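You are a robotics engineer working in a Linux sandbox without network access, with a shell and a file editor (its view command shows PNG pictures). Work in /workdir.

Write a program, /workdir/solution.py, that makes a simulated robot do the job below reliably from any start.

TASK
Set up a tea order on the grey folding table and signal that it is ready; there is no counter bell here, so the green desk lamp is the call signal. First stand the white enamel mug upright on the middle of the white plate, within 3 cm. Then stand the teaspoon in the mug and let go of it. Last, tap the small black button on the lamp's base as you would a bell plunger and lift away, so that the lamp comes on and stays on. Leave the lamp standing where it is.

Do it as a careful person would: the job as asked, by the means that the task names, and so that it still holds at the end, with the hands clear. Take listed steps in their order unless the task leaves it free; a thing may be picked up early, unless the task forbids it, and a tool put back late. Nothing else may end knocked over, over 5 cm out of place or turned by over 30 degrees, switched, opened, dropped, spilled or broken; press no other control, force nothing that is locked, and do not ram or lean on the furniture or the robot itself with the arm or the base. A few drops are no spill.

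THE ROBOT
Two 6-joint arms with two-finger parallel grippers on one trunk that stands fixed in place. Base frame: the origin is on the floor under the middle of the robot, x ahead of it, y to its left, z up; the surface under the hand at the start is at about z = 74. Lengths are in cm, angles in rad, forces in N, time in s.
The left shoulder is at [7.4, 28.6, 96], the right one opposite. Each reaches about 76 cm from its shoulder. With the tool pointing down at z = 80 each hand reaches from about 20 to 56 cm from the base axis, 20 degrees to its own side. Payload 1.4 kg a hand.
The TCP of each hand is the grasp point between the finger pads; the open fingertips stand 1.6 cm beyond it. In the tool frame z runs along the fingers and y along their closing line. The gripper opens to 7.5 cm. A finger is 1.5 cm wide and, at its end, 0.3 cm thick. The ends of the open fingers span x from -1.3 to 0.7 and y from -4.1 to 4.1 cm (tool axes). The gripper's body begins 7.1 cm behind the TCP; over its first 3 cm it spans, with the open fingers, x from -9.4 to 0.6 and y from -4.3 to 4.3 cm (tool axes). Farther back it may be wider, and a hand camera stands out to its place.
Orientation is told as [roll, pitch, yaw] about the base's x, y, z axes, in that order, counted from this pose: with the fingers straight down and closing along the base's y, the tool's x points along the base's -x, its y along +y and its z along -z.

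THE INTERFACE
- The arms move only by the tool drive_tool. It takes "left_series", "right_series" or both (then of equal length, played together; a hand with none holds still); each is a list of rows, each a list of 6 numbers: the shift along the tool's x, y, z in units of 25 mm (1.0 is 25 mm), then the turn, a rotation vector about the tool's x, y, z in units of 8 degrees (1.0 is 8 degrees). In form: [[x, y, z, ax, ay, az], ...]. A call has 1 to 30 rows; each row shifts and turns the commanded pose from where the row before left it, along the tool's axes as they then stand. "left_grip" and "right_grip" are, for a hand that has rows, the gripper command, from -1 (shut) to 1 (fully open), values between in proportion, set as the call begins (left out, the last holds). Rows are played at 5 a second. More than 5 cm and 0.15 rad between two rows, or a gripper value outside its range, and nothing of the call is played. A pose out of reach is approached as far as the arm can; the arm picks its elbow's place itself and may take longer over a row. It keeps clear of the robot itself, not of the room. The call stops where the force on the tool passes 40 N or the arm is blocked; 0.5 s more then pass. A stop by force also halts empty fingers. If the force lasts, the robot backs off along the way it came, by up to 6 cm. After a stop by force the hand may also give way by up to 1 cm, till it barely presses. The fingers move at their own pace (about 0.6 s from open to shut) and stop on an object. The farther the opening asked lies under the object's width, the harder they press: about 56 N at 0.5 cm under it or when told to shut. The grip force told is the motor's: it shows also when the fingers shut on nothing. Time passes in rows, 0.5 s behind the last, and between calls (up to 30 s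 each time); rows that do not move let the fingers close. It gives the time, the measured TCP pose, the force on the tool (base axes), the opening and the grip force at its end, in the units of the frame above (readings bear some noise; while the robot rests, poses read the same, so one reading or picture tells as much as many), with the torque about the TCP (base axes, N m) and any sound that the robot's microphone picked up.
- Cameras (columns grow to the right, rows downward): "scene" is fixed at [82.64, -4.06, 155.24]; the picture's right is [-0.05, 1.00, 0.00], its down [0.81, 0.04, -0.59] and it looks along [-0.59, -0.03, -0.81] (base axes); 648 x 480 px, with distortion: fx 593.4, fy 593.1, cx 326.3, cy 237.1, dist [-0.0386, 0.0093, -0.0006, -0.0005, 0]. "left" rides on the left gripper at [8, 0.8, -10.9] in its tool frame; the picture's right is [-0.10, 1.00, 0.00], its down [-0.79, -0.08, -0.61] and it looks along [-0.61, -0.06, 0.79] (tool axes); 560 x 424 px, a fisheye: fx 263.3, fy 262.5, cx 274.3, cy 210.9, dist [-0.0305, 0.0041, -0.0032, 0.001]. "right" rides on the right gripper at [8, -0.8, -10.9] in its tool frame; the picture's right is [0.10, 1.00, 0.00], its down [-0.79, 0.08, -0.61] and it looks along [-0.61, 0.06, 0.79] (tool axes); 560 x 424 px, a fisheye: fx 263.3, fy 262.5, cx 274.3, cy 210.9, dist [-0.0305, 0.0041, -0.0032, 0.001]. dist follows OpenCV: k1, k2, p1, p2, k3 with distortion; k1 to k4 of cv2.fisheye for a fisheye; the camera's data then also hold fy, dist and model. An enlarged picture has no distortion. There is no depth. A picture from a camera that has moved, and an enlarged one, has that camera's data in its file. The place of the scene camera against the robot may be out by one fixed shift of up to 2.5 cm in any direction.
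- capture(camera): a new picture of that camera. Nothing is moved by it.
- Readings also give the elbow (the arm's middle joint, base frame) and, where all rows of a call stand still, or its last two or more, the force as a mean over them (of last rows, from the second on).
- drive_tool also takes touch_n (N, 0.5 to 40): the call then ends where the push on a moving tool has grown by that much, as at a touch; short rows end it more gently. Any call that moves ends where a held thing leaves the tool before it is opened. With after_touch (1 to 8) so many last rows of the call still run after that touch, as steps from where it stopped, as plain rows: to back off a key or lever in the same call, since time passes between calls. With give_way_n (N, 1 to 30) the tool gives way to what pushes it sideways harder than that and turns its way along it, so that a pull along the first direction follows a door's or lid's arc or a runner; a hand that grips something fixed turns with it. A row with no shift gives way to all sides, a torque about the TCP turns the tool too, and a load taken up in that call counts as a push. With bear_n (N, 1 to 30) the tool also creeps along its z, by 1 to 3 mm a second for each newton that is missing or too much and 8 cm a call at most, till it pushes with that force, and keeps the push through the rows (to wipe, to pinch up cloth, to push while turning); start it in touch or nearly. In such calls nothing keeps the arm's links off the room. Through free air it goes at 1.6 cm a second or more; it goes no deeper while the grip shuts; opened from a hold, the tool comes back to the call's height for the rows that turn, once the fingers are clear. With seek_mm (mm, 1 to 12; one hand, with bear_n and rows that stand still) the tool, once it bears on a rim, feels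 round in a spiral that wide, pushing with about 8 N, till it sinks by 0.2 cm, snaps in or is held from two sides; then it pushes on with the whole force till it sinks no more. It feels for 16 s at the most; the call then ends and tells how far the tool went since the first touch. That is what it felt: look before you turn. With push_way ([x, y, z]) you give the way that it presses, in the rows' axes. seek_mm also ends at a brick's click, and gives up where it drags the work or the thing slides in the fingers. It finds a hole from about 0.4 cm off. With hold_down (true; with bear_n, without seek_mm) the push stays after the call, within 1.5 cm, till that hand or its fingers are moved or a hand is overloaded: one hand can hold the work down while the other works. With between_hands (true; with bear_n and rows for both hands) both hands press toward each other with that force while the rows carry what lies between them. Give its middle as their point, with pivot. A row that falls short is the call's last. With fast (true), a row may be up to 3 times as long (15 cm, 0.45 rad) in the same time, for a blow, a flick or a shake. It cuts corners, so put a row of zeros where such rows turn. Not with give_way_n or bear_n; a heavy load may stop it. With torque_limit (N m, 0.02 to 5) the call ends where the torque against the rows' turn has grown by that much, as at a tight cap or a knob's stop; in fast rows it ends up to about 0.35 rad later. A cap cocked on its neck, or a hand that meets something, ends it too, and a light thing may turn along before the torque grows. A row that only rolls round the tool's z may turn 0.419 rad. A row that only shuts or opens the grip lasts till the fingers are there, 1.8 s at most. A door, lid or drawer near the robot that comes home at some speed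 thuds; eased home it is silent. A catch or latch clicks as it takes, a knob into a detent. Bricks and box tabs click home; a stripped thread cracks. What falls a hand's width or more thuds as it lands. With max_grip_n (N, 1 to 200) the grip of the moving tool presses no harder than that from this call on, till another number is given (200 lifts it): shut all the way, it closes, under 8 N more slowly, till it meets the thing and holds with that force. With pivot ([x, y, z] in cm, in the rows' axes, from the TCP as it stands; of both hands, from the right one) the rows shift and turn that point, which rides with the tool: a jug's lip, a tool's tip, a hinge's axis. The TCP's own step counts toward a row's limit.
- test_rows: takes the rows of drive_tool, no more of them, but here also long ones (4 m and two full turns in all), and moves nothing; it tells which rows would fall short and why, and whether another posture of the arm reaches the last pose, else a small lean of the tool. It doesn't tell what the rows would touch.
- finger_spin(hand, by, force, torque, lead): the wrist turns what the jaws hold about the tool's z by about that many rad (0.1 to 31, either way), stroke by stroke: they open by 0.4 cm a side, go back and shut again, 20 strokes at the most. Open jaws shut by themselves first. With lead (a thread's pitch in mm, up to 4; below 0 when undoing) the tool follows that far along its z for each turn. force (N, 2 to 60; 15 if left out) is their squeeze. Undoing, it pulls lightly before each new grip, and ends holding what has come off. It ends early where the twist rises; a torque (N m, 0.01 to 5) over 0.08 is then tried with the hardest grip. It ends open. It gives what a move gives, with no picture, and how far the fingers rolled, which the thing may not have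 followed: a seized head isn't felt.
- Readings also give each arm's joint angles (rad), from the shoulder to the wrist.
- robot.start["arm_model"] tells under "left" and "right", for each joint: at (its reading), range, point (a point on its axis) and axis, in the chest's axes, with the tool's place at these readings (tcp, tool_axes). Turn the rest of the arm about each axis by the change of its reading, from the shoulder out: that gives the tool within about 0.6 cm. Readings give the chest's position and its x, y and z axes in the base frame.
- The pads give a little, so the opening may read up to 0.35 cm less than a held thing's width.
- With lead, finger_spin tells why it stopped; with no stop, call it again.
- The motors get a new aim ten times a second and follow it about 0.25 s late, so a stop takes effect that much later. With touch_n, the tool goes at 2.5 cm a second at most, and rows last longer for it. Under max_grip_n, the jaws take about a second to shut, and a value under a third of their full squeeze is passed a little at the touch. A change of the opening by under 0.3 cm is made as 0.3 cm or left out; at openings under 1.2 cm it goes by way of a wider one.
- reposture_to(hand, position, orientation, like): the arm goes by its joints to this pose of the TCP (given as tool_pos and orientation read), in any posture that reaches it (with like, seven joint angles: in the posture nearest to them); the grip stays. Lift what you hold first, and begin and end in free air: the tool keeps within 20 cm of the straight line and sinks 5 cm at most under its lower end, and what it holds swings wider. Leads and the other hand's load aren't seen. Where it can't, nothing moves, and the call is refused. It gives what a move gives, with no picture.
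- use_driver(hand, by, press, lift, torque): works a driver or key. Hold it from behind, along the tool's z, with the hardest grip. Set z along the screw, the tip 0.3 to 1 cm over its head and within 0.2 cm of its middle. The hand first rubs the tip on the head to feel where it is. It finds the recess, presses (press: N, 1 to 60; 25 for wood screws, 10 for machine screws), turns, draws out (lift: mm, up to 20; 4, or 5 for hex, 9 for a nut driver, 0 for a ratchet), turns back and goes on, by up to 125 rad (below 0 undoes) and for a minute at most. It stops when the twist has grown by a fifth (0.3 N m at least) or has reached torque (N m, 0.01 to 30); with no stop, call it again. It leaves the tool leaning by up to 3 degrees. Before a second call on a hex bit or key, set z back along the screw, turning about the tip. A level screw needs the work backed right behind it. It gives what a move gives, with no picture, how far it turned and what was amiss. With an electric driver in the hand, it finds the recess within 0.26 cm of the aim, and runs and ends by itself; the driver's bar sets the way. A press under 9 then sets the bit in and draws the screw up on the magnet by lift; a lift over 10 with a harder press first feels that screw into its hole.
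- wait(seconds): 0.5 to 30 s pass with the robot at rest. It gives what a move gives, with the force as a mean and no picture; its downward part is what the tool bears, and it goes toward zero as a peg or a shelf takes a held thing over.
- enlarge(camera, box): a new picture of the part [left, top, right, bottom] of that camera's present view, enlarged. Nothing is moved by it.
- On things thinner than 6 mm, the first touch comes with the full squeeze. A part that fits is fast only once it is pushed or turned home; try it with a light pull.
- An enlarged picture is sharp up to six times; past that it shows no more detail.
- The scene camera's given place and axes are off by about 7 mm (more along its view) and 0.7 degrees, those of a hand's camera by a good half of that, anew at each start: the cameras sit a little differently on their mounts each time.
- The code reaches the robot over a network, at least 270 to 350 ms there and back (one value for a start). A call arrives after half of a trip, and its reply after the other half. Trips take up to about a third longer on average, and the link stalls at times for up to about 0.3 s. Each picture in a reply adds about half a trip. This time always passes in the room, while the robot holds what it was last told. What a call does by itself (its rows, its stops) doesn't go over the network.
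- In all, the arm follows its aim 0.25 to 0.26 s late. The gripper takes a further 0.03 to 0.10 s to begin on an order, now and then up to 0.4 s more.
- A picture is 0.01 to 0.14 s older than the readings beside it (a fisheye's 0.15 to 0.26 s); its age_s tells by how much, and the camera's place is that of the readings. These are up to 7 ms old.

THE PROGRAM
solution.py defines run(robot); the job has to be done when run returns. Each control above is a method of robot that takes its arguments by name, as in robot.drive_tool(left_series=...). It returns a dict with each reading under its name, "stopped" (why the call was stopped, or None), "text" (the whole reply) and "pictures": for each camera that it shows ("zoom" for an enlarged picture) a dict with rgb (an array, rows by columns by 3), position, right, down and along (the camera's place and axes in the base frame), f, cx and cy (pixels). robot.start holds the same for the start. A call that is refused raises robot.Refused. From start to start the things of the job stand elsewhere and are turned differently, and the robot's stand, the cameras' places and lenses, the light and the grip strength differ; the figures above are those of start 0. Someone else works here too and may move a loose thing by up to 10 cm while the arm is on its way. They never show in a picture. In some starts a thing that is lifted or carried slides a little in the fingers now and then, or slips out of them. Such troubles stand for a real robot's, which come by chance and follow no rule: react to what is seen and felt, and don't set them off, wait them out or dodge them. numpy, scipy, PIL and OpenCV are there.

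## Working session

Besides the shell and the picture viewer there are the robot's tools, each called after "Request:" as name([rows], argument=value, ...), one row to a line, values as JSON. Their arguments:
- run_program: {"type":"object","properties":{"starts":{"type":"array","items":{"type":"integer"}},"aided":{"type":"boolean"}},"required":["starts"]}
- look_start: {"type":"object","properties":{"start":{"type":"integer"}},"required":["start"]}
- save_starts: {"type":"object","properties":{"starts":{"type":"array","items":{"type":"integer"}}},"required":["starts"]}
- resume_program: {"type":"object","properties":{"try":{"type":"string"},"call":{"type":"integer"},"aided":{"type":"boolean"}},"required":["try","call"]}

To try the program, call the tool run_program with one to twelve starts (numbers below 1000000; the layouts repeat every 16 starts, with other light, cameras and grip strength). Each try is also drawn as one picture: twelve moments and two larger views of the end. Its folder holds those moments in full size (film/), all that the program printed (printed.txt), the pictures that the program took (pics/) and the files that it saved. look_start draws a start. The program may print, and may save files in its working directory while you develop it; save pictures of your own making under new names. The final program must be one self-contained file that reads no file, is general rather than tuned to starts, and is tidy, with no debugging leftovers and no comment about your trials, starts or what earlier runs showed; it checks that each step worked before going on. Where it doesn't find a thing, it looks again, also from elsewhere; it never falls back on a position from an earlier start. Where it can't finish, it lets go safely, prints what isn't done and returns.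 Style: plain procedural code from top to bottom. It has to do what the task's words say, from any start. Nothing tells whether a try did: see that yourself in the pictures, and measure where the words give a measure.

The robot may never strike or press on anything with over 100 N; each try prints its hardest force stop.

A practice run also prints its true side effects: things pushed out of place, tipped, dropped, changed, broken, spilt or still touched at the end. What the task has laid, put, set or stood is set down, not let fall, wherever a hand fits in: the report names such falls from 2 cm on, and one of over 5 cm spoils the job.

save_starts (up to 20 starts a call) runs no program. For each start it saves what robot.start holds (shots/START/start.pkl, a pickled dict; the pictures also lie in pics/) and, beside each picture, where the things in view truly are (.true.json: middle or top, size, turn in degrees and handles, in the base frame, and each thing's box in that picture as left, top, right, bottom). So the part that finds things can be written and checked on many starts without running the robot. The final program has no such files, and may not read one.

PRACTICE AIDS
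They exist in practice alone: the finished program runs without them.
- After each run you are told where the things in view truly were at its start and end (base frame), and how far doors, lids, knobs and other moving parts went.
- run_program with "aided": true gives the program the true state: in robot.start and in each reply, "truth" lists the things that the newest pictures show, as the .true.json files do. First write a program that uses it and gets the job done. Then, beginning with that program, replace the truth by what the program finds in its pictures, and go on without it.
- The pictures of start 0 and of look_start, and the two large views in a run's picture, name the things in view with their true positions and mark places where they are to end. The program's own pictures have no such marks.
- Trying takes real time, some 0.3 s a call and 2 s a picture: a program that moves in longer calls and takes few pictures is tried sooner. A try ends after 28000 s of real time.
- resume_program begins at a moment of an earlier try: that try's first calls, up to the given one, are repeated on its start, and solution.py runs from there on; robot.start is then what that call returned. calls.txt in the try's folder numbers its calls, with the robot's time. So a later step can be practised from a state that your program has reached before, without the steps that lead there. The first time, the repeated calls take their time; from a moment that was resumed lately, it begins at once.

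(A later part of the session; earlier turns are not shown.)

```bash
cd /workdir; cat src/7_mug.py
```

```text
# ---------------------------------------------------------------- step 1: the mug onto the plate

def inspect_mug(job, hand):
    """Look at the mug, its handle and the plate from close by."""
    world, pics = job['world'], [take(job, 'scene')]
    for turned, distance, reach in ((-15, 24, 13), (35, 24, 13), (0, 36, 25), (-45, 36, 25), (50, 40, 35)):
        heading = heading_from_shoulder(hand, world['mug']) + turned
        pics = recorrected(job, pics[-2:]) + [look_at(job, hand, world['mug'], distance, heading, 10)]
        before = world['mug']
        rim = relocate(job, 'mug', pics, reach)
        if rim is not None and turned != -15 and np.linalg.norm(rim[:2] - before[:2]) < 3:
            pics = recorrected(job, pics)
            relocate(job, 'plate', pics)
            world['handle'] = find_handle(pics, world['mug'])[0]
            note('empty mug shows', standing_spoon_shows(pics[-2:], world['mug']))
            return
    raise Setback('the mug is not to be seen standing')


def foot_of(rim):
    """The middle of the mug's foot, taken down to the level of its lowest point."""
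    axis = turn([rim[3], rim[4], 0]) @ UP
    return rim[:3] - RIM['mug'][1] * axis - MUG_FOOT * np.hypot(axis[0], axis[1]) * UP


def mug_grips(world):
    """Poses that pinch the mug's wall at the rim or take its handle by the sides, and how awkward each is."""
    mug, handle = world['mug'], world['handle']
    heading, pitch, side = grid(np.arange(-90, 91, 10), np.arange(0, 61, 10), [-90, 90]).T
    depth = np.interp(pitch, [10, 60], [1.8, 0.5])
    wall = poses_with(np.zeros(3), mug + 4.0 * level(heading + side) - depth[:, None] * UP, heading, pitch)
    wall_cost = np.abs(pitch - 10) / 20 + 20 * (np.abs(wrap(heading + side - handle)) < 45)
    turned, pitch = grid([-10, 0, 10], np.arange(10, 61, 10)).T
    strap = poses_with(np.zeros(3), mug + 6.7 * level(handle) - 1.8 * UP, wrap(handle + 180 + turned), pitch)
    strap_cost = HANDLE_COST + np.abs(pitch - 35) / 40 + np.abs(turned) / 15
    return np.vstack([wall, strap]), np.r_[wall_cost, strap_cost]


def lifted(poses, world):
    """The poses with the mug raised a little and started toward the plate."""
    way = (world['plate'] - world['mug']) * [1, 1, 0]
    return shifted(poses, CARRY_HEIGHT * UP + way * min(1, 2.0 / np.linalg.norm(way)))


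def choose_mug_grip(job, hand):
    grips, cost = mug_grips(job['world'])
    cost += np.abs(grips[:, 3] - heading_from_shoulder(hand, grips[:, :3])) / 80
    for poses in (drawn_back(grips, 6.0), drawn_back(grips, 3.0), grips, lifted(grips, job['world'])):
        cost += tightness(job, hand, poses, MUG_OPENING, touching=('mug', 'handle'))
    if cost.min() > 30:
        raise Setback('the hand has no room at the mug')
    return grips[cost.argmin()]


def hold_mug(job, hand, rim):
    """Note how a mug with this rim sits in the hand."""
    pose = where(job, hand)
    P, R, tilt = pose[:3], axes_of(pose), turn([rim[3], rim[4], 0])
    job['hold'] = (rim[:3] - P) @ R, tilt @ UP @ R
    ring = 3.3 * level(np.arange(0, 360, 45))
    balls = rim[:3] + np.vstack([ring - 0.8 * UP, ring - 6.8 * UP]) @ tilt.T
    job['load'][hand] = list(np.c_[(balls - P) @ R, np.ones(16)])


def held_rim(job, pose):
    centre, axis = (axes_of(pose) @ part for part in job['hold'])
    return np.r_[pose[:3] + centre, -np.arcsin(axis[1]), np.arcsin(axis[0])]


def check_mug_hold(job, hand, pics):
    """Measure how the mug sits in the hand; it may have slid down and swung about the fingers."""
    rim, grip = held_rim(job, where(job, hand)), where(job, hand)[:3]
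    hinge = level(heading_of(rim[:3] - grip) + 90)
    fits = []
    for slid, swung in grid([0, 0.9, 1.8, 2.7], [0, 0.2, 0.4, -0.2]):
        start = np.r_[grip + turn(swung * hinge) @ (rim[:3] - slid * UP - grip), rim[3:] + swung * hinge[:2]]
        fits.append(fit_rim(pics, 'mug', start, np.array([0.7, 0.7, 0.7, 0.05, 0.05]))[:2])
        if len(fits) == 1 and fits[0][1].max() > 0.55:
            break
    found, shares = max(fits, key=lambda fit: (fit[1] ** 2).sum() - 0.02 * np.linalg.norm(fit[0][:3] - rim[:3]))
    note('hold', rim, found - rim, shares, opening_of(job, hand))
    if (shares ** 2).sum() > 0.45 ** 2:
        hold_mug(job, hand, found)


def grasp_mug(job, hand):
    world = job['world']
    grip, seen = choose_mug_grip(job, hand), world['mug']
    travel(job, hand, drawn_back(grip, 6.0), MUG_OPENING)
    pics = all_views(job)
    rim = relocate(job, 'mug', pics)
    own = fit_rim(recorrected(job, [p for p in pics if p['camera'] == hand]), 'mug', np.r_[world['mug'], 0, 0], np.array([1, 1, 1, 0.02, 0.02]))
    note('own', own[0] - np.r_[world['mug'], 0, 0], own[1])
    if rim is None or np.linalg.norm(rim[:2] - seen[:2]) > 1.2:
        raise Setback('the mug is no longer where it was')
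    grip = shifted(grip, world['mug'] - seen)
    settle(job, hand, drawn_back(grip, 4.5), 0.3)
    if ease_to(job, hand, grip, 15) > 1.2:
        raise Setback('the fingers met something at the mug')
    hold_mug(job, hand, rim)
    job['handle in hand'] = world['handle'] - grip[3]
    set_fingers(job, hand, 0.0)
    note('gripped', grip, where(job, hand), opening_of(job, hand), job['reading'][hand + '_finger_force'])
    up = lifted(grip, world)
    del world['mug']
    job['mark'].pop('mug', None)
    stopped = move(job, hand, shifted(grip, 1.2 * UP), up, step=0.8)
    check_still_held(job, hand, 'mug', stopped)
    check_mug_hold(job, hand, all_views(job))


def check_still_held(job, hand, name, stopped):
    if stopped or opening_of(job, hand) < EMPTY:
        raise Setback('the %s did not come along: %s' % (name, stopped or 'the fingers are empty'))


def pose_over_plate(job, hand):
    """The pose that has the held mug at carrying height over the plate's middle, turned only as the arm needs."""
    pose, turns = where(job, hand), np.arange(-90, 91, 10)
    handle = level(pose[3] + job['handle in hand'])
    foot = (foot_of(held_rim(job, pose)) + MIDDLE_TOWARD_HANDLE * handle - pose[:3]) @ axes_of(pose)
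    poses = poses_with(foot, np.r_[job['world']['plate'][:2], TABLE + CARRY_HEIGHT], pose[3] + turns, pose[4])
    down = shifted(poses, (PLATE_FLOOR - CARRY_HEIGHT) * UP)
    cost = np.abs(turns) / 30 + sum(tightness(job, hand, p, 1.0, ('plate', 'table')) for p in (down, drawn_back(down, 6)))
    return poses[cost.argmin()]


def carry_mug(job, hand):
    """Take the mug over the plate in short legs, watching how it hangs and where the plate is. Gives the last pose."""
    for _ in range(16):
        start, goal = where(job, hand), pose_over_plate(job, hand)
        if np.linalg.norm(goal[:3] - start[:3]) < 1.0:
            return goal
        level_start = np.r_[start[:2], goal[2], start[3:]]
        legs = np.vstack([level_start, chain(clear_way(job, hand, level_start, goal, 1.0), 1.6)])[:5]
        check_still_held(job, hand, 'mug', move(job, hand, *legs))
        near = np.linalg.norm(goal[:2] - legs[-1, :2]) < 1.0
        pics = all_views(job) if near else [take(job, hand)]
        check_mug_hold(job, hand, pics)
        if near:
            relocate(job, 'plate', pics)
    raise Setback('the mug could not be brought over the plate')


def set_mug_down(job, hand, above):
    """Lower the mug from a pose until it rests on what is under it, and let go."""
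    foot = foot_of(held_rim(job, above))
    off_middle = np.linalg.norm(foot[:2] - job['world']['plate'][:2])
    under = np.interp(off_middle, [2.5, 6.0, 14.0, 14.5], [PLATE_FLOOR, RIM['plate'][1], RIM['plate'][1], 0])
    touched = feel_down(job, hand, shifted(above, (TABLE + under - foot[2]) * UP), under + 1.0)
    note('set down', touched, foot_of(held_rim(job, where(job, hand))), job['world']['plate'])
    release_mug(job, hand)


def release_mug(job, hand):
    foot = foot_of(held_rim(job, where(job, hand)))
    on_plate = np.linalg.norm(foot[:2] - job['world']['plate'][:2]) < 12
    job['world']['mug'] = np.r_[foot[:2], TABLE + on_plate * PLATE_FLOOR + RIM['mug'][1]]
    job['world']['handle'] = where(job, hand)[3] + job['handle in hand']
    job['load'][hand] = []
    set_fingers(job, hand, MUG_OPENING)
    move(job, hand, drawn_back(where(job, hand), 6.0), step=1.2)


def mug_off_middle(world):
    return np.linalg.norm((world['mug'] + MIDDLE_TOWARD_HANDLE * level(world['handle']) - world['plate'])[:2])


def stand_mug_on_plate(job):
    world = job['world']
    hand = 'right' if world['mug'][1] + world['plate'][1] < 16 else 'left'
    watcher = OTHER[hand]
    for attempt in range(7):
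        try:
            inspect_mug(job, hand)
            note('mug stands', world['mug'], world['plate'], mug_off_middle(world))
            if mug_off_middle(world) < (NEAR_MIDDLE if attempt < 2 else FAR_OFF_MIDDLE):
                return
            look_at(job, watcher, (world['mug'] + world['plate']) / 2, 44, 75 if watcher == 'right' else -75, 25)
            grasp_mug(job, hand)
            set_mug_down(job, hand, carry_mug(job, hand))
        except Setback as setback:
            print('Trying the mug again:', setback)
            if not job['load'][hand]:
                move(job, hand, drawn_back(where(job, hand), 3.0))
            elif opening_of(job, hand) < EMPTY:
                release_mug(job, hand)
            else:
                set_mug_down(job, hand, where(job, hand))
    raise Setback('the mug does not stand on the middle of the plate')
```

```bash
cd /workdir; cat src/8_spoon.py
```

```text
# ---------------------------------------------------------------- step 2: the teaspoon into the mug

def inspect_spoon(job, hand):
    """Look at the lying spoon from close by, and farther round if it is not there."""
    world = job['world']
    for distance, turned, reach in ((22, 0, 14), (22, 40, 14), (36, -40, 30), (40, 30, 40), (22, 0, 14), (22, -40, 14)):
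        target = world['spoon'][:3]
        pic = look_at(job, hand, target, distance, heading_from_shoulder(hand, target) + turned, 0)
        spoon, scores = find_spoon([pic, take(job, 'scene')], target, reach)
        note('spoon', spoon, scores)
        if (scores ** 2).sum() > 0.25:
            world['spoon'] = spoon
            if distance < 30 and np.linalg.norm(spoon[:2] - target[:2]) < 4:
                return
    raise Setback('the teaspoon is not to be seen')


def spoon_grips(spoon):
    """Poses that pinch the lying spoon's handle with the fingers slanted toward its bowl, and how awkward each is."""
    slant, flip = grid(np.arange(-25, 51, 5), [0, 1]).T
    place = spoon[:3] + SPOON_GRIP * level(spoon[3]) - SPOON_MIDDLE * UP
    return poses_with(FINGERTIP, place, wrap(spoon[3] + 180 * flip), slant * (1 - 2 * flip)), np.abs(slant - 25) / 20


def spoon_in_tool(pose, centre, along, face):
    R = axes_of(pose)
    return (centre - pose[:3]) @ R, along @ R, face @ R


def poses_in_mug(job, hand, hold, headings):
    """Poses that stand a spoon, held in this way, bowl down in the mug, and how awkward each is."""
    centre, along, _ = hold
    heading, lean = grid(headings, np.arange(10, 41, 5)).T
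    slant = np.degrees(np.arctan2(-along[0], along[2]))
    tip, way = centre + SPOON_HALF * along, np.sign(slant)
    length = np.linalg.norm(tip - FINGERTIP)
    depth = np.minimum(RIM['mug'][1] - MUG_FLOOR - 0.3, length * np.cos(np.radians(lean)) - 1.0)
    place = job['world']['mug'] + (way * lean / 20)[:, None] * level(heading) - depth[:, None] * UP
    poses = poses_with(tip, place, heading, way * lean - slant)
    cost = np.abs(lean - 22) / 12
    for p in (poses, shifted(poses, SPOON_DIP * UP), drawn_back(poses, 5.0)):
        cost += tightness(job, hand, p, 2.0, touching=('mug', 'plate', 'table', 'handle'))
    return poses, cost


def choose_spoon_grip(job, hand):
    """The grip from which this hand can best go on to stand the spoon in the mug, and its cost."""
    spoon = job['world']['spoon']
    grips, cost = spoon_grips(spoon)
    for poses in (grips, shifted(grips, 4.0 * UP)):
        cost += tightness(job, hand, poses, SPOON_OPENING, touching=('table',))
    for i in np.flatnonzero(cost < 30):
        hold = spoon_in_tool(grips[i], spoon[:3], level(spoon[3]), UP)
        cost[i] += poses_in_mug(job, hand, hold, np.arange(-170, 171, 10))[1].min()
    return grips[cost.argmin()], cost.min()


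def hold_spoon(job, hand, hold):
    job['hold'] = hold
    job['load'][hand] = [(*(hold[0] + place * hold[1]), 1.2) for place in (2.0, 4.0, 6.0)]


def grasp_spoon(job, hand):
    world = job['world']
    grip, cost = choose_spoon_grip(job, hand)
    if cost > 30:
        raise Setback('the teaspoon cannot be brought to the mug from where it lies')
    travel(job, hand, shifted(grip, 4.0 * UP), SPOON_OPENING)
    seen = world['spoon']
    spoon, scores = refine_spoon([take(job, hand)], seen)
    note('near spoon', spoon, spoon - seen, scores)
    if scores[0] < 0.3:
        raise Setback('the teaspoon is no longer where it was')
    grip = shifted(grip, spoon[:3] + SPOON_GRIP * level(spoon[3]) - seen[:3] - SPOON_GRIP * level(seen[3]))
    grip[3] += spoon[3] - seen[3]
    settle(job, hand, shifted(grip, 2.0 * UP), 0.2)
    touched = feel_down(job, hand, grip, 1.2)
    set_fingers(job, hand, 0.0)
    note('gripped', touched, grip, where(job, hand), opening_of(job, hand))
    job['picked'] = pose = where(job, hand)
    hold_spoon(job, hand, spoon_in_tool(np.r_[pose[:2], grip[2], pose[3:]], spoon[:3], level(spoon[3]), UP))
    check_still_held(job, hand, 'teaspoon', move(job, hand, shifted(pose, 4.0 * UP), step=1.0))
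    note('lifted', opening_of(job, hand))


def check_spoon_hold(job, hand, pic):
    """Measure in a side view how the spoon sits in the hand; it may have slid along or swung about the fingers."""
    pose = where(job, hand)
    P, R = pose[:3], axes_of(pose)
    centre, along, face = job['hold']
    tries = grid(np.arange(-2, 3.1, 0.5), np.arange(-1.5, 1.51, 0.03), np.arange(-1, 1.1, 0.25))
    swing = Rotation.from_rotvec(tries[:, 1:2] * [0, 1, 0])
    holds = np.array([FINGERTIP + swing.apply(centre - FINGERTIP + tries[:, :1] * along + tries[:, 2:] * face),
                      swing.apply(along), swing.apply(face)])
    scores, plain = spoon_scores([pic], P + holds[0] @ R.T, holds[1] @ R.T, holds[2] @ R.T)
    scores = scores[0] * (0.7 + 0.3 * plain[0])
    best = (scores - np.abs(tries) @ [0.02, 0.12, 0.03]).argmax()
    note('spoon hold', tries[best], scores[best], plain[0, best], np.percentile(scores, [90, 99]), opening_of(job, hand))
    if scores[best] > 0.35:
        hold_spoon(job, hand, tuple(holds[:, best]))


def aim_spoon(job, hand):
    """Bring the spoon over the mug while the other hand watches. Gives the pose at which to let go."""
    watcher = OTHER[hand]
    poses, cost = poses_in_mug(job, hand, job['hold'], np.arange(-170, 171, 10))
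    goal = poses[(cost + np.abs(poses[:, 3] - where(job, hand)[3]) / 200).argmin()]
    travel(job, hand, shifted(goal, SPOON_DIP * UP))
    natural = heading_from_shoulder(watcher, job['world']['mug'])
    look_at(job, watcher, job['world']['mug'] + 8.5 * UP, 28, natural + (goal[3] - natural) % 180 - 90, 25)
    for _ in range(4):
        check_still_held(job, hand, 'teaspoon', move(job, hand, shifted(goal, SPOON_DIP * UP)))
        pics = all_views(job)
        if relocate(job, 'mug', pics) is None or mug_off_middle(job['world']) > FAR_OFF_MIDDLE:
            raise Setback('the mug is not where it was stood')
        check_spoon_hold(job, hand, next(pic for pic in pics if pic['camera'] == watcher))
        poses, cost = poses_in_mug(job, hand, job['hold'], goal[3] + np.arange(-30, 31, 10))
        goal = poses[(cost + np.abs(poses[:, 3:5] - goal[3:5]).sum(1) / 20).argmin()]
        note('above', shifted(goal, SPOON_DIP * UP), where(job, hand), cost.min())
        if np.abs(shifted(goal, SPOON_DIP * UP) - where(job, hand)).max() < 1.2:
            break
    return goal


def lower_spoon(job, hand, goal):
    check_still_held(job, hand, 'teaspoon', move(job, hand, shifted(goal, (SPOON_DIP - 1.5) * UP)))
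    short = ease_to(job, hand, goal, 12)
    note('down', goal, where(job, hand), short)
    if short > 3.0:
        move(job, hand, shifted(goal, SPOON_DIP * UP))
        raise Setback('the teaspoon did not go into the mug')
    job['load'][hand] = []
    set_fingers(job, hand, 2.4)
    move(job, hand, drawn_back(where(job, hand), 5.0), step=1.2)


def lay_spoon_back(job, hand):
    """Lay a spoon that is still held down where it was taken."""
    if opening_of(job, hand) > EMPTY:
        travel(job, hand, shifted(job['picked'], 5.0 * UP))
        feel_down(job, hand, job['picked'], 0.4)
        set_fingers(job, hand, SPOON_OPENING)
        move(job, hand, shifted(where(job, hand), 4.0 * UP))
    job['load'][hand] = []


def spoon_stands(job, hand):
    """Look into the mug from several sides, and tell whether the spoon stands in it."""
    world, pics = job['world'], []
    world['spoon stands'] = True
    travel(job, OTHER[hand], REST[OTHER[hand]])
    for turned in (-15, 35, 10, -45):
        pics.append(look_at(job, hand, world['mug'], 24, heading_from_shoulder(hand, world['mug']) + turned, 0))
        if len(pics) > 1 and relocate(job, 'mug', pics[-2:]) is not None:
            shows = standing_spoon_shows(pics[-2:], world['mug'])
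            note('spoon shows', shows)
            if shows > 0.35:
                relocate(job, 'plate', pics[-2:])
                return True
    del world['spoon stands']
    return False


def stand_spoon_in_mug(job):
    world = job['world']
    world['spoon'] = find_spoon(recorrected(job, job['pics']), WORK_AREA + SPOON_MIDDLE * UP, 36)[0]
    for _ in range(6):
        hand = min(REST, key=lambda hand: choose_spoon_grip(job, hand)[1])
        try:
            travel(job, OTHER[hand], REST[OTHER[hand]])
            inspect_spoon(job, hand)
            grasp_spoon(job, hand)
            lower_spoon(job, hand, aim_spoon(job, hand))
        except Setback as setback:
            print('Trying the teaspoon again:', setback)
            if job['load'][hand]:
                lay_spoon_back(job, hand)
        stands = spoon_stands(job, OTHER[hand])
        if mug_off_middle(world) > FAR_OFF_MIDDLE:
            stand_mug_on_plate(job)
        if stands:
            return
    raise Setback('the teaspoon does not stand in the mug')
```

```bash
cd /workdir; cat src/3_see.py src/4_calib.py
```

```text
# ---------------------------------------------------------------- pictures

def project(pic, X):
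    """The pixels at which a picture shows points."""
    x, y, z = np.moveaxis((X - pic['position']) @ pic['axes'].T, -1, 0)
    k = pic['dist']
    if pic['model'] == 'fisheye':
        r = np.hypot(x, y) + 1e-9
        angle = np.arctan2(r, z)
        a2 = np.minimum(angle * angle, 2.0)
        scale = angle * (1 + a2 * (k[0] + a2 * (k[1] + a2 * (k[2] + a2 * k[3])))) / r
        u, v = x * scale, y * scale
    else:
        u, v = x / np.maximum(z, 1.0), y / np.maximum(z, 1.0)
        r2 = np.minimum(u * u + v * v, 2.0)
        scale = 1 + r2 * (k[0] + r2 * (k[1] + r2 * k[4]))
        u, v = (u * scale + 2 * k[2] * u * v + k[3] * (r2 + 2 * u * u),
                v * scale + 2 * k[3] * u * v + k[2] * (r2 + 2 * v * v))
    return np.stack([pic['f'] * u + pic['cx'], pic['fy'] * v + pic['cy']], -1)


def prepare(raw, camera, reading):
    """A picture with its maps of brightness, warmth and greenness, placed as the robot tells."""
    log = np.log(cv2.GaussianBlur(raw['rgb'].astype(np.float32), (0, 0), 0.7) + 8)
    red, green, blue = log[..., 0], log[..., 1], log[..., 2]
    pic = {'camera': camera, 'f': raw['f'], 'fy': raw.get('fy', raw['f']), 'cx': raw['cx'], 'cy': raw['cy'],
           'model': raw.get('model'), 'dist': raw.get('dist', np.zeros(5)),
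           'position': np.array(raw['position'], float), 'axes': np.array([raw['right'], raw['down'], raw['along']]),
           'maps': np.dstack([log.mean(2), red - blue, green - (red + blue) / 2])}
    pic['told'], pic['light'] = (pic['position'], pic['axes']), np.percentile(pic['maps'][..., 0], 85)
    if camera != 'scene':
        pose = read_pose(reading, camera)
        pic['tool'], pic['opening'] = (pose[:3], axes_of(pose)), reading[camera + '_opening']
        pic['levers'] = joint_levers(camera, pose[None, :3], axes_of(pose[None]))[0]
    return pic


def corrected(pic, errors):
    """The picture with its camera where the calibration puts it."""
    position, axes = pic['told']
    error = errors[pic['camera']]
    if pic['camera'] == 'scene':
        return dict(pic, position=position + error[:3], axes=axes @ turn(error[3:]).T)
    P, R = pic['tool']
    off = error[:9] @ pic['levers']
    spin = turn(off[3:])
    return dict(pic, position=P + off[:3] + spin @ (position + R @ error[9:12] - P),
                axes=axes @ (spin @ turn(R @ error[12:])).T, hand=(P + off[:3], spin @ R))


def at_pixels(image, px):
    """Values of an image at any array of pixels."""
    n = px[..., 0].size
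    flat = np.resize(px.astype(np.float32), (n // 1024 + 1, 1024, 2))
    values = cv2.remap(image, flat, None, cv2.INTER_LINEAR, borderMode=cv2.BORDER_REPLICATE)
    return values.reshape((-1,) + image.shape[2:])[:n].reshape(px.shape[:-1] + image.shape[2:])


def in_view(pic, px):
    return ((px > 3) & (px < np.array(pic['maps'].shape[1::-1]) - 4)).all(-1)


def top_view(pic, centre, half, cell):
    """The maps resampled on a level square, with x along the rows and y along the columns."""
    steps = np.arange(-half, half + 1) * cell
    X = (grid(steps, steps, [0]) + centre).reshape(len(steps), len(steps), 3)
    return at_pixels(pic['maps'], project(pic, X)), X


def pixels_per_cm(pic, X):
    return pic['f'] / np.linalg.norm(X - pic['position'], axis=-1)


# ---------------------------------------------------------------- the rims of plate and mug

def vote_for_rim(pic, kind, centre, reach):
    """The place within reach of centre where a level rim of this kind fits the picture best."""
    radius, cell = RIM[kind][0], 0.35
    slack = 0.12 * radius
    half, pad = int(reach / cell), int((radius + slack) / cell) + 4
    view, X = top_view(pic, centre, half + pad, cell)
    votes = np.zeros((2 * half + 1, 2 * half + 1))
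    for u in level(np.arange(0, 360, 11.25)):
        gap = max(0.45, 2.2 / np.linalg.norm(project(pic, centre + u) - project(pic, centre))) / cell
        inner, outer = (cv2.warpAffine(view, np.array([[1, 0, s * gap * u[1]], [0, 1, s * gap * u[0]]]),
                                       view.shape[:2], borderMode=cv2.BORDER_REPLICATE) for s in (1, -1))
        if kind == 'mug':
            edge = (np.minimum(inner[..., 0], outer[..., 0]) - view[..., 0]) / 0.3
            edge = np.minimum(edge, 1) * np.clip((inner[..., 1] - view[..., 1]) / 0.05, 0, 1)
        else:
            step = inner - outer
            edge = np.minimum(step[..., 1] / 0.1, step[..., 0] / 0.1 + 1) * (step[..., 1] < 0.3)
        edge = np.clip(edge, 0, 1) * (np.abs(inner[..., 2]) < 0.15)
        best = 0
        for off in np.arange(-slack, slack + 0.01, 0.3):
            i, j = np.round(pad + u[:2] * (radius + off) / cell).astype(int)
            best = np.maximum(best, edge[i:i + len(votes), j:j + len(votes)] * (1 - 0.25 * abs(off) / slack))
        votes += best
    i, j = np.unravel_index(votes.argmax(), votes.shape)
    return X[pad + i, pad + j]


def rim_points(kind, rim):
    """Points round a rim, which is given as its centre and its turn about x and y."""
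    return rim[:3] + RIM[kind][0] * level(np.arange(0, 360, 5)) @ turn([rim[3], rim[4], 0]).T


def rim_edges(pic, kind, rim, span):
    """Search across an expected rim: which of its points show an edge, at which pixel, and the way across."""
    X = rim_points(kind, rim)
    px = project(pic, X)
    across = unit((np.roll(px, -1, 0) - np.roll(px, 1, 0))[:, ::-1] * [1, -1] + 1e-9)
    across *= np.sign(((px - px.mean(0)) * across).sum())
    scale = pixels_per_cm(pic, X)[:, None]
    width = np.maximum(0.4 * scale, 2.2)
    steps = np.linspace(-1, 1, 61) * np.maximum(span * scale, 2.5)

    def beside(off):
        return at_pixels(pic['maps'], px[:, None] + (steps + off)[..., None] * across[:, None])

    inner, middle, outer = beside(-width), beside(0), beside(width)
    if kind == 'mug':
        edge = (np.minimum(inner, outer) - middle)[..., 0] / 0.4
        edge *= np.maximum(inner, outer)[..., 1] > middle[..., 1] + 0.02
    else:
        step = beside(-1.3) - beside(1.3)
        edge = np.minimum(step[..., 0], 1.0) / 0.4 + step[..., 1] / 0.15
        edge *= (np.abs(inner[..., 2]) < 0.15) & ((inner - outer)[..., 0] > -0.15)
    top = edge.max(1)
    near = np.abs(steps - np.take_along_axis(steps, edge.argmax(1)[:, None], 1)) < width
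    weight = np.clip(edge - 0.6 * top[:, None], 0, None) * near
    px = px + across * ((weight * steps).sum(1) / (weight.sum(1) + 1e-9))[:, None]
    which = np.flatnonzero((top > 0.3) & in_view(pic, px))
    return which, px[which], across[which]


def fit_rim(pics, kind, rim, leeway):
    """Fit a rim to pictures, starting from rim and straying from it by about leeway.

    Gives the rim, the share of it that each picture shows, and the edges found in each.
    """
    expected, radius = np.array(rim, float), RIM[kind][0]
    for span in (0.5 + 0.1 * radius, 0.3 + 0.06 * radius, 0.5, 0.35):
        edges = [rim_edges(pic, kind, rim, span) for pic in pics]

        def misfits(rim):
            X = rim_points(kind, rim)
            return [((project(pic, X[which]) - px) * across).sum(1) for pic, (which, px, across) in zip(pics, edges)]

        rim = least_squares(lambda r: np.concatenate(misfits(r) + [(r - expected) / leeway]), rim,
                            loss='cauchy', f_scale=2 * span, max_nfev=20).x
    near = [np.abs(m) < max(0.8, 0.1 * pixels_per_cm(pic, rim[:3])) for pic, m in zip(pics, misfits(rim))]
    edges = [tuple(part[good] for part in edge) for edge, good in zip(edges, near)]
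    return rim, np.array([good.sum() / 72 for good in near]), edges


def standing_rim(kind, place):
    return np.array([place[0], place[1], TABLE + RIM[kind][1], 0.0, 0.0])


# ---------------------------------------------------------------- the lamp and its button

def lamp_surface():
    """Points just inside the green surfaces of the lamp, in its own frame."""
    ring = level(np.arange(0, 360, 30))
    points = [8.3 * ring + 0.9 * UP, 8.3 * level(np.arange(15, 360, 30)) + 0.9 * UP, 4.0 * ring[::2] + 2 * UP]
    for a, b, _, radius in LAMP_SHADE:
        axis = unit(np.subtract(b, a))
        u = unit(np.cross(axis, UP))
        points.append(b - 0.4 * axis + (radius - 0.4) * ring[:, :2] @ [u, np.cross(axis, u)])
    return np.vstack(points + [LAMP_SHADE[0][0]])


def find_lamp(pics):
    """The lamp's [x, y, heading] that puts most of its surface on green, or None."""
    surface = lamp_surface()
    greens = [((pic['maps'][..., 2] > 0.2) & (pic['maps'][..., 1] > 0.25)).astype(np.float32) for pic in pics]
    tries = grid(np.arange(25, 85, 3.0), np.arange(-45, 45, 3.0), np.arange(-180, 180, 30))
    for step in (3.0, 1.2, 0.5, 0.2):
        c, s = level(tries[:, 2, None])[..., 0], level(tries[:, 2, None])[..., 1]
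        X = np.stack([tries[:, :1] + c * surface[:, 0] - s * surface[:, 1],
                      tries[:, 1:2] + s * surface[:, 0] + c * surface[:, 1], TABLE + surface[:, 2] + 0 * c], -1)
        shares = []
        for pic, green in zip(pics, greens):
            px = project(pic, X)
            soft = cv2.GaussianBlur(green, (0, 0), 0.5 * step * pixels_per_cm(pic, X.mean((0, 1))))
            shares.append((at_pixels(soft, px) * in_view(pic, px)).mean(1))
        best = np.sum(shares, 0).argmax()
        lamp = tries[best]
        around = np.linspace(-1.2, 1.2, 7) * step
        tries = lamp + grid(around, around, 7 * around)
    return lamp if np.max(shares, 0)[best] > 0.3 else None


def find_button(pic, near, reach):
    """Where the picture shows a dark spot of the button's size ringed by green, or None."""
    cell = 0.08
    view, X = top_view(pic, near, int(reach / cell), cell)
    green = view[..., 2] > 0.25
    if green.mean() < 0.1:
        return None
    dull = (view[..., 2] < 0.5 * np.median(view[..., 2][green])).astype(np.uint8)
    count, labels, stats, _ = cv2.connectedComponentsWithStats(dull)
    for k in range(1, count):
        left, top, width, height, area = stats[k]
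        inside = min(left, top) > 0 and max(left + width, top + height) < len(view)
        if inside and 1.5 < area * cell ** 2 < 6.5 and max(width, height) * cell < 4.0:
            if np.median(view[..., 0][labels == k]) < np.median(view[..., 0][green]):
                return X[labels == k].mean(0)
    return None


# ---------------------------------------------------------------- the mug's handle and the teaspoon

def stands_out(pic, *points):
    """How the first points differ from both of the others (zero where they do not show), and the others' brightness."""
    px = [project(pic, X) for X in points]
    on, a, b = (at_pixels(pic['maps'], p) for p in px)
    apart = on - np.clip(on, np.minimum(a, b), np.maximum(a, b))
    shows = in_view(pic, px[1]) & in_view(pic, px[2]) & (on[..., 2] < 0.3)
    return apart * shows[..., None], np.concatenate([a[..., 0], b[..., 0]], -1)


def find_handle(pics, mug):
    """The heading of the mug's handle, and how clearly it shows."""
    headings = np.arange(-180, 180, 3.0)
    X = mug + HANDLE[:, :1] * level(headings)[:, None] - HANDLE[:, 1:] * UP
    across = 1.2 * level(headings + 90)[:, None]
    score = 0
    for pic in pics:
        apart, _ = stands_out(pic, X, X + across, X - across)
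        score += np.clip(apart[..., 0] / 0.25 + apart[..., 1] / 0.1, 0, 1).mean(1)
    score = sum(np.roll(score, k) for k in range(-2, 3)) / 5
    return headings[score.argmax()], score.max()


def spoon_scores(pics, centres, along, face):
    """How well spoons with these middles, directions and upper sides show, and how like the table it is beside them."""
    place, height, half_width = np.vstack([SPOON, BEYOND_SPOON]).T
    spine = centres[:, None] + place[:, None] * along[:, None] + (height[:, None] - SPOON_MIDDLE) * face[:, None]
    beyond = np.abs(place) > SPOON_HALF
    bowl, handle = (place > 2) & ~beyond, (place < 2) & ~beyond
    scores, plain = [], []
    for pic in pics:
        across = unit(np.cross(spine - pic['position'], along[:, None]))
        facing = np.abs((across * np.cross(face, along)[:, None]).sum(-1))
        width = (half_width * np.maximum(facing, 0.3))[..., None]
        side = (width + np.maximum(0.3, 2.5 / pixels_per_cm(pic, spine))[..., None]) * across
        on = spine + np.array([-0.6, 0, 0.6])[:, None, None, None] * width * across
        apart, beside = stands_out(pic, on, spine + side, spine - side)
        clear = np.clip(np.abs(apart[..., 0]) / 0.5 + np.maximum(apart[..., 1], 0) / 0.15, 0, 1)
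        ends = 1 - 0.7 * clear[..., beyond].max(0).mean(1)
        uneven = np.abs(beside - np.median(beside, 1, keepdims=True)).mean(1)
        plain.append(np.clip((beside.mean(1) - pic['light'] + 1.2) / 0.5, 0, 1) / (1 + (uneven / 0.3) ** 2))
        scores.append(np.sqrt(clear[..., bowl].mean((0, 2)) * clear[..., handle].mean((0, 2))) * ends)
    return np.array(scores), np.array(plain)


def bowl_places(pics, centre, reach, count):
    """The places on the table where the pictures show small spots unlike their surroundings."""
    cell, spots = 0.4, 0
    for pic in pics:
        view, X = top_view(pic, centre, int(reach / cell) + 12, cell)
        grey = np.clip(view[..., 0] * 40, 0, 255).astype(np.uint8)
        odd = np.minimum(cv2.absdiff(grey, cv2.medianBlur(grey, 19)) / 20.0, 1)
        spot = cv2.GaussianBlur(odd, (0, 0), 2.0) - 1.5 * cv2.GaussianBlur(odd, (0, 0), 7.0)
        light = np.clip((cv2.blur(view[..., 0], (17, 17)) - pic['light'] + 1.2) / 0.6, 0, 1)
        spots += np.maximum(spot, 0) * light * in_view(pic, project(pic, X)) * (cv2.blur(view[..., 2], (9, 9)) < 0.2)
    spots, X = spots[12:-12, 12:-12], X[12:-12, 12:-12]
    peaks = (spots == cv2.dilate(spots, np.ones((9, 9)))) & (X[..., 0] < FARTHEST)
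    return X[peaks][np.argsort(-spots[peaks])[:count]]


def lying_spoon_scores(pics, spoons):
    """Scores for lying spoons, each given as [x, y, z, heading toward the bowl]."""
    return np.multiply(*spoon_scores(pics, spoons[:, :3], level(spoons[:, 3]), UP + 0 * spoons[:, :3]))


def refine_spoon(pics, spoon):
    for step in (0.5, 0.25, 0.12):
        around = np.arange(-2, 3) * step
        tries = grid(1.5 * around, around, 7 * around)
        spoons = spoon + np.c_[tries[:, :1] * level(spoon[3]) + tries[:, 1:2] * level(spoon[3] + 90), tries[:, 2]]
        scores = lying_spoon_scores(pics, spoons)
        best = (scores ** 2).sum(0).argmax()
        spoon = spoons[best]
    return spoon, scores[:, best]


def find_spoon(pics, centre, reach):
    """The lying spoon within reach of centre that fits best, and how well each picture shows it."""
    found = []
    for bowl in bowl_places(pics, centre, reach, 10):
        tries = grid([-0.6, 0, 0.6], [-0.6, 0, 0.6], [0], np.arange(-180, 180, 4))
        spoons = np.c_[bowl + tries[:, :3] - 4.7 * level(tries[:, 3]), tries[:, 3]]
        spoon = spoons[(lying_spoon_scores(pics, spoons) ** 2).sum(0).argmax()]
        found += [refine_spoon(pics, spoon), refine_spoon(pics, spoon + [0, 0, 0, 180])]
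    return max(found, key=lambda f: (f[1] ** 2).sum())



def standing_spoon_shows(pics, mug):
    """How clearly all pictures show the blue of the mug's rim broken at the same place, as by a leaning spoon."""
    breaks = []
    for pic in pics:
        rim = fit_rim([pic], 'mug', np.r_[mug, 0, 0], np.array([0.5, 0.5, 0.5, 0.05, 0.05]))[0]
        X = rim[:3] + (rim_points('mug', rim) - rim[:3]) * np.linspace(0.92, 1.08, 9)[:, None, None]
        warmth = at_pixels(pic['maps'], project(pic, X))[..., 1]
        blue = np.median(warmth.max(0)) - warmth.min(0)
        beside = np.minimum(np.roll(blue, 4), np.roll(blue, -4))
        breaks.append(maximum_filter1d((beside - blue) / np.median(blue), 3, mode='wrap'))
    return np.min(breaks, 0).max()


def glow(pics, lamp):
    """For each picture, how bright and warm it shows points of the table that the lamp shines on."""
    around = np.linspace(-9, 9, 9)
    X = lamp_point(lamp, LIT_SPOT + grid(around, around, [0]))
    return np.array([at_pixels(pic['maps'], project(pic, X)) @ [1, 1, 0] * in_view(pic, project(pic, X)) for pic in pics])
# ---------------------------------------------------------------- calibration
# A sight is a picture with points of a landmark (or of the hand itself), the pixels at which they show,
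# and the direction in which each pixel counts.

def add_sight(job, pic, mark, points, pixels, across):
    job['sights'].append((dict(pic, maps=None), mark, points, pixels, across))


def add_point_sight(job, pic, mark, point, pixel):
    add_sight(job, pic, mark, np.array([point, point]), np.array([pixel, pixel]), np.eye(2))


def add_rim_sight(job, pic, mark, kind, edges):
    which, pixels, across = (part[::3] for part in edges)
    add_sight(job, pic, mark, rim_points(kind, standing_rim(kind, (0, 0)))[which], pixels, 0.6 * across)


def add_fingertip_sights(job, pic):
    """Sight the tips of open fingers, where they stand dark against something light."""
    P, R = pic['tool']
    for side in (-1, 1):
        tip = np.array([0.5, side * (pic['opening'] / 2 + 0.25), 1.5])
        u, v = project(corrected(pic, {pic['camera']: 0 * ARM_ERROR_SIZES}), P + R @ tip).astype(int)
        patch = pic['maps'][v - 26:v + 50, u - 30:u + 31, 0]
        dark, light = np.percentile(patch[-12:], 15), np.median(patch[:16])
        finger = cv2.morphologyEx((patch < (dark + light) / 2).astype(np.uint8), cv2.MORPH_OPEN, np.ones((3, 3)))
        labels = cv2.connectedComponents(finger)[1]
        k = np.bincount(labels[-1], finger[-1]).argmax()
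        rows, columns = np.nonzero(labels == k)
        end = rows <= rows.min() + 2
        if light - dark > 0.4 and k > 0 and rows.min() > 0 and end.sum() <= 24:
            add_point_sight(job, pic, None, tip, (u - 30 + columns[end].mean(), v - 26 + rows.min()))


def calibrate(job, loss='cauchy'):
    """Adjust the errors of arms and cameras, and the landmarks' places, so that all sights agree."""
    sizes = np.concatenate(list(ERROR_SIZES.values()))

    def unpack(x):
        return dict(zip(ERROR_SIZES, np.split(x[:len(sizes)] * sizes, [15, 30]))), x[len(sizes):].reshape(-1, 2)

    def misfits(x):
        errors, marks = unpack(x)
        parts = [0.5 * x[:len(sizes)].repeat(4), (marks - job['marks']).ravel() / 20]
        for pic, mark, points, pixels, across in job['sights']:
            pic = corrected(pic, errors)
            X = pic['hand'][0] + points @ pic['hand'][1].T if mark is None else points + np.r_[marks[mark], 0]
            parts.append(((project(pic, X) - pixels) * across).sum(1))
        return np.concatenate(parts)

    x = np.r_[np.concatenate(list(job['errors'].values())) / sizes, job['marks'].ravel()]
    job['errors'], job['marks'] = unpack(least_squares(misfits, x, loss=loss, f_scale=1.5, ftol=1e-3, max_nfev=25).x)


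def new_mark(job, place):
    job['marks'] = np.vstack([job['marks'], place[:2]])
    return len(job['marks']) - 1
```

```bash
cd /workdir; cat src/9_lamp.py src/9_zrun.py; cat dev/tail.py dev/build.py dev/sum.py dev/ed.py dev/load.py dev/rep.py
```

```text
# ---------------------------------------------------------------- step 3: the button

def choose_tap(job, hand):
    """The pose in which the shut fingertips rest on the button."""
    button = job['world']['button']
    turned, pitch = grid(np.arange(-90, 91, 10), np.arange(10, 56, 5)).T
    poses = poses_with(FINGERTIP_EDGE, button, heading_from_shoulder(hand, button) + turned, pitch)
    cost = np.abs(turned) / 60 + np.abs(pitch - 15) / 12
    for p in (poses, shifted(poses, HOVER * UP)):
        cost += tightness(job, hand, p, 0.0, touching=('foot', 'table'))
    return poses[cost.argmin()]


def measure_button(job, hand):
    """The top of the button as the hand close by sees it; the width of its collar tells how far away it is."""
    pic = take(job, hand)
    spot = find_button(pic, job['world']['button'], 3.5)
    if spot is None:
        raise Setback('the button is not where it was')
    u, v = np.clip(project(pic, spot), 45, np.array(pic['maps'].shape[1::-1]) - 45).astype(int).tolist()
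    raw = job['robot'].enlarge(camera=hand, box=[u - 44, v - 33, u + 44, v + 33])['pictures']['zoom']
    zoom = corrected(prepare(raw, hand, job['reading']), job['errors'])
    ray = spot - zoom['position']
    across, steps = unit(np.cross(ray, UP)), np.linspace(-1.7, 1.7, 341)
    X = spot + steps[:, None, None] * unit(np.cross(across, ray)) + steps[:, None] * across
    green = at_pixels(zoom['maps'], project(zoom, X))[..., 2]
    labels = cv2.connectedComponents((green < 0.6 * np.percentile(green, 70)).astype(np.uint8))[1]
    widths = (labels == labels[170, 170]).sum(1)
    widest = (widths > 0.97 * widths.max())[:, None] & (labels == labels[170, 170])
    farther = COLLAR_WIDTH / (0.01 * widths.max())
    note('collar', spot, X[widest].mean(0), widths.max(), np.linalg.norm(ray))
    if abs(farther - 1) > 0.15:
        return spot + CAP_HEIGHT * UP
    return zoom['position'] + farther * (X[widest].mean(0) - zoom['position']) + CAP_HEIGHT * UP


def hover_over_button(job, hand):
    """Bring the shut fingertips over the button. Gives the pose in which they would rest on it."""
    tap = choose_tap(job, hand)
    travel(job, hand, shifted(tap, (HOVER + 1.0) * UP), 0.0)
    move(job, hand, shifted(tap, HOVER * UP))
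    return shifted(tap, measure_button(job, hand) - job['world']['button'])


def tap_button(job, hand, tap, force):
    """One stroke down onto the button and up again. Tells whether the lamp came on."""
    dark = glow(all_views(job), job['world']['lamp'])
    move(job, hand, shifted(tap, 1.8 * UP))
    settle(job, hand, shifted(tap, 1.0 * UP), 0.12)
    heights = np.r_[np.linspace(0.6, -0.2 * force, 7), 0.0, 2.0]
    play(job, hand, rows_through(job, hand, shifted(np.tile(tap, (9, 1)), heights[:, None] * UP)),
         touch_n=force, after_touch=2)
    note('tapped', tap[:3] + axes_of(tap) @ FINGERTIP_EDGE - job['world']['button'], where(job, hand) - tap, job['reading']['text'][-14:])
    move(job, hand, shifted(tap, HOVER * UP))
    rise = np.percentile(glow(all_views(job), job['world']['lamp']) - dark, 70, axis=1)
    note('rise', rise)
    return rise.max() > 0.2


def inspect_lamp(job, hand):
    """Look at the button from close by; if it is not there, find the lamp anew from farther off."""
    world = job['world']
    for turned in (0, -30, 30):
        heading = heading_from_shoulder(hand, world['button']) + turned
        if sight_button(job, look_at(job, hand, world['button'], 22, heading, 15), 3.0):
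            calibrate(job)
            note_marks(job)
            return
        look_at(job, hand, world['button'], 38, heading, 25)
        place_lamp(job, all_views(job))
    raise Setback('the button is not to be seen')


def switch_lamp_on(job):
    hand = 'left' if job['world']['button'][1] > -8 else 'right'
    for beyond, force in ((-0.2, 10), (0.4, 12), (-0.7, 12), (-0.2, 16), (0.4, 16), (-0.7, 16)):
        try:
            travel(job, OTHER[hand], REST[OTHER[hand]])
            inspect_lamp(job, hand)
            tap = hover_over_button(job, hand)
            if tap_button(job, hand, shifted(tap, beyond * level(tap[3])), force):
                return
        except Setback as setback:
            print('Trying the button again:', setback)
    raise Setback('the lamp does not come on')
def new_job(robot):
    return {'robot': robot, 'reading': robot.start, 'world': {}, 'load': {'left': [], 'right': []},
            'errors': {name: 0 * sizes for name, sizes in ERROR_SIZES.items()},
            'sights': [], 'marks': np.zeros((0, 2)), 'mark': {}}


def run(robot):
    job = new_job(robot)
    left_to_do = ['mug on the plate', 'teaspoon in the mug', 'lamp on']
    try:
        survey(job)
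        for step in (stand_mug_on_plate, stand_spoon_in_mug, switch_lamp_on):
            step(job)
            print('Done:', left_to_do.pop(0))
    except (Setback, robot.Refused) as setback:
        print('Not done: %s (%s)' % (', '.join(left_to_do), setback))
    for hand in REST:
        try:
            travel(job, hand, REST[hand])
        except (Setback, robot.Refused) as setback:
            print('The %s hand stays where it is: %s' % (hand, setback))


# ======== development wrapper
import pickle as _pk, time as _tm, traceback as _tb
_LOG = []; _OUT = []; _JOB = []
def note(*a):
    _OUT.append('[%d] ' % len(_LOG) + ' '.join(str(np.round(np.asarray(x, float), 2).tolist()) if isinstance(x, (np.ndarray, float, np.floating)) else str(x) for x in a))
def _strip(r):
    r = dict(r)
    if 'pictures' in r: r['pictures'] = {c: {k: v for k, v in p.items() if k != 'rgb'} for c, p in r['pictures'].items()}
    return r
class _Spy:
    def __init__(s, robot): s._r = robot; s.start = robot.start; s.Refused = robot.Refused
    def __getattr__(s, n):
        f = getattr(s._r, n)
        def g(**k):
            r = f(**k); _LOG.append((n, k, _strip(r)))
            if r.get('stopped'): note('STOP', r['stopped'])
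            return r
        return g
def _trace(name):
    f = globals()[name]
    def g(*a, **k):
        t = _tm.process_time()
        try: r = f(*a, **k)
        except Exception as e:
            note(name, 'raised', repr(e)); raise
        note(name, [x for x in a if isinstance(x, str)], '%.1fs' % (_tm.process_time() - t), '->', *(r if isinstance(r, tuple) else [r])[:_TRACE[name]])
        return r
    globals()[name] = g
_new_job = new_job
def new_job(robot):
    j = _new_job(robot); _JOB.append(j); return j
_run = run
def run(robot):
    for n in _TRACE:
        if n in globals(): _trace(n)
    try: (globals().get('_probe') or _run)(_Spy(robot))
    except Exception: print(_tb.format_exc()[-900:])
    if _JOB:
        j = _JOB[0]; note('world', {k: np.round(np.asarray(v, float), 1).tolist() for k, v in j['world'].items()})
        for k, v in j['errors'].items(): note(k, v / ERROR_SIZES[k])
    _pk.dump((_strip(robot.start), _LOG), open('log.pkl', 'wb')); open('notes.txt', 'w').write('\n'.join(_OUT) + '\n')
_TRACE = {}
import glob,sys
parts=[open(f).read().rstrip('\n') for f in sorted(glob.glob('/workdir/src/[0-9]_*.py'))]
s='\n\n\n'.join(parts)+'\n'
if 'final' not in sys.argv:
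    s+=open('/workdir/dev/tail.py').read()
    for a in sys.argv[1:]: s+='\n'+open(a).read()
compile(s,'solution.py','exec'); open('/workdir/solution.py','w').write(s); print(len(s.splitlines()),'lines')
import sys,glob,pickle,re,numpy as np
for d in sorted(sum([glob.glob('/workdir/runs/'+a+'*') for a in sys.argv[1].split(',')],[])):
    print('==',d.split('/')[-1])
    pat=sys.argv[2] if len(sys.argv)>2 else '.'
    for l in open(d+'/notes.txt').read().replace(']\nheard','] heard').split('\n'):
        if re.search(pat,l) and not re.match(r'\[\d+\] (left|right|scene|world) ',l): print(l[:170])
def sub(f,a,b):
    f='/workdir/src/'+f; s=open(f).read(); assert a in s,(f,a); open(f,'w').write(s.replace(a,b))
def redef(f,name,new):
    """replace a whole top-level function"""
    f='/workdir/src/'+f; s=open(f).read(); i=s.index('def '+name+'('); j=s.find('\n\n\ndef ',i); k=s.find('\n\n\n# ---',i)
    j=min([x for x in (j,k) if x>0],default=len(s.rstrip('\n')))
    open(f,'w').write(s[:i]+new.strip('\n')+s[j:] if new.strip() else s[:i]+s[j:].lstrip('\n'))
import sys,glob; sys.path.insert(0,'/workdir/dev')
from util import load_pic,truth,start,dots,circ,pickle,os,json
from util import grid as sheet
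for _f in sorted(glob.glob('/workdir/src/[0-9]_*.py')): exec(compile(open(_f).read(),_f,'exec'))
np.set_printoptions(linewidth=200,suppress=True)
def load_run(d):
    d=glob.glob('/workdir/runs/'+d+'*')[0] if not os.path.isdir(d) else d
    s,log=pickle.load(open(d+'/log.pkl','rb'))
    for c,p in s['pictures'].items(): p['rgb']=cv2.imread(f'{d}/pics/000_{c}.png')[:,:,::-1].copy()
    files=iter(sorted([f for f in glob.glob(d+'/pics/*.png') if not os.path.basename(f).startswith('000')],key=lambda f:int(os.path.basename(f).split('_')[0])))
    for name,k,r in log:
        for c,p in r.get('pictures',{}).items():
            f=next(files,None)
            if f: assert f.endswith(c+'.png'); p['rgb']=cv2.imread(f)[:,:,::-1].copy()
    return s,log
class Done(BaseException): pass
class Replay:
    class Refused(Exception): pass
    def __init__(s,d,upto=None,strict=True): s.start,s.log=load_run(d); s.n=0; s.upto=upto or len(s.log)
    def __getattr__(s,name):
        def g(**k):
            if s.n>=s.upto: raise Done()
            n,kk,r=s.log[s.n]
            if n!=name: raise Done(f'call {s.n+1}: {name} vs {n}')
            s.n+=1; return r
        return g
def show(d,ns,path='/workdir/pics/a.png',n=4,size=(400,303),cams=None):
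    s,log=load_run(d); ims=[]
    for k,(name,kk,r) in enumerate(log):
        for c,p in r.get('pictures',{}).items():
            if k+1 in ns and (cams is None or c in cams):
                im=p['rgb'].copy(); cv2.putText(im,f'{k+1} {c}',(5,24),0,0.9,(255,255,0),2); ims.append(im)
    sheet(ims,n,path,size)
def note(*a): print(*[np.round(np.asarray(x,float),2).tolist() if isinstance(x,(np.ndarray,float,np.floating)) else x for x in a])
def true_job(i):
    class R: start=start(i)
    job=new_job(R); T=truth(i); w=job['world']
    w.update(lamp=np.r_[T['desk lamp']['centre'][:2],0],plate=np.r_[T['side plate']['centre'][:2],75.9],mug=np.r_[T['enamel mug']['centre'][:2],81.8],handle=-90.,button=np.r_[T['lamp button']['centre'][:2],77])
    job['reading']=dict(R.start)
    for h in REST: put(job,h,REST[h])
    return job,T
def put(job,h,p): job['reading'][h+'_tool_pos']=p[:3]; job['reading'][h+'_orientation']=Rotation.from_matrix(axes_of(p)@TOOL_DOWN).as_euler('xyz')
from load import *
import load
def replay(run,upto,fn=None,quiet=True):
    R=Replay(run,upto); job=load.new_job(R); old=load.note
    if quiet: load.note=lambda *a:None
    try:
        load.survey(job); load.stand_mug_on_plate(job); load.stand_spoon_in_mug(job); load.switch_lamp_on(job)
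    except Done as e: pass
    load.note=old
    return job,R
def pic_at(R,job,k):
    last=[r for n,kk,r in R.log[:k] if 'left_tool_pos' in r][-1]; n,kk,r=R.log[k-1]; raw=list(r['pictures'].values())[0]
    return dict(corrected(prepare(raw,kk['camera'],last),job['errors']),rgb=raw['rgb'])
```

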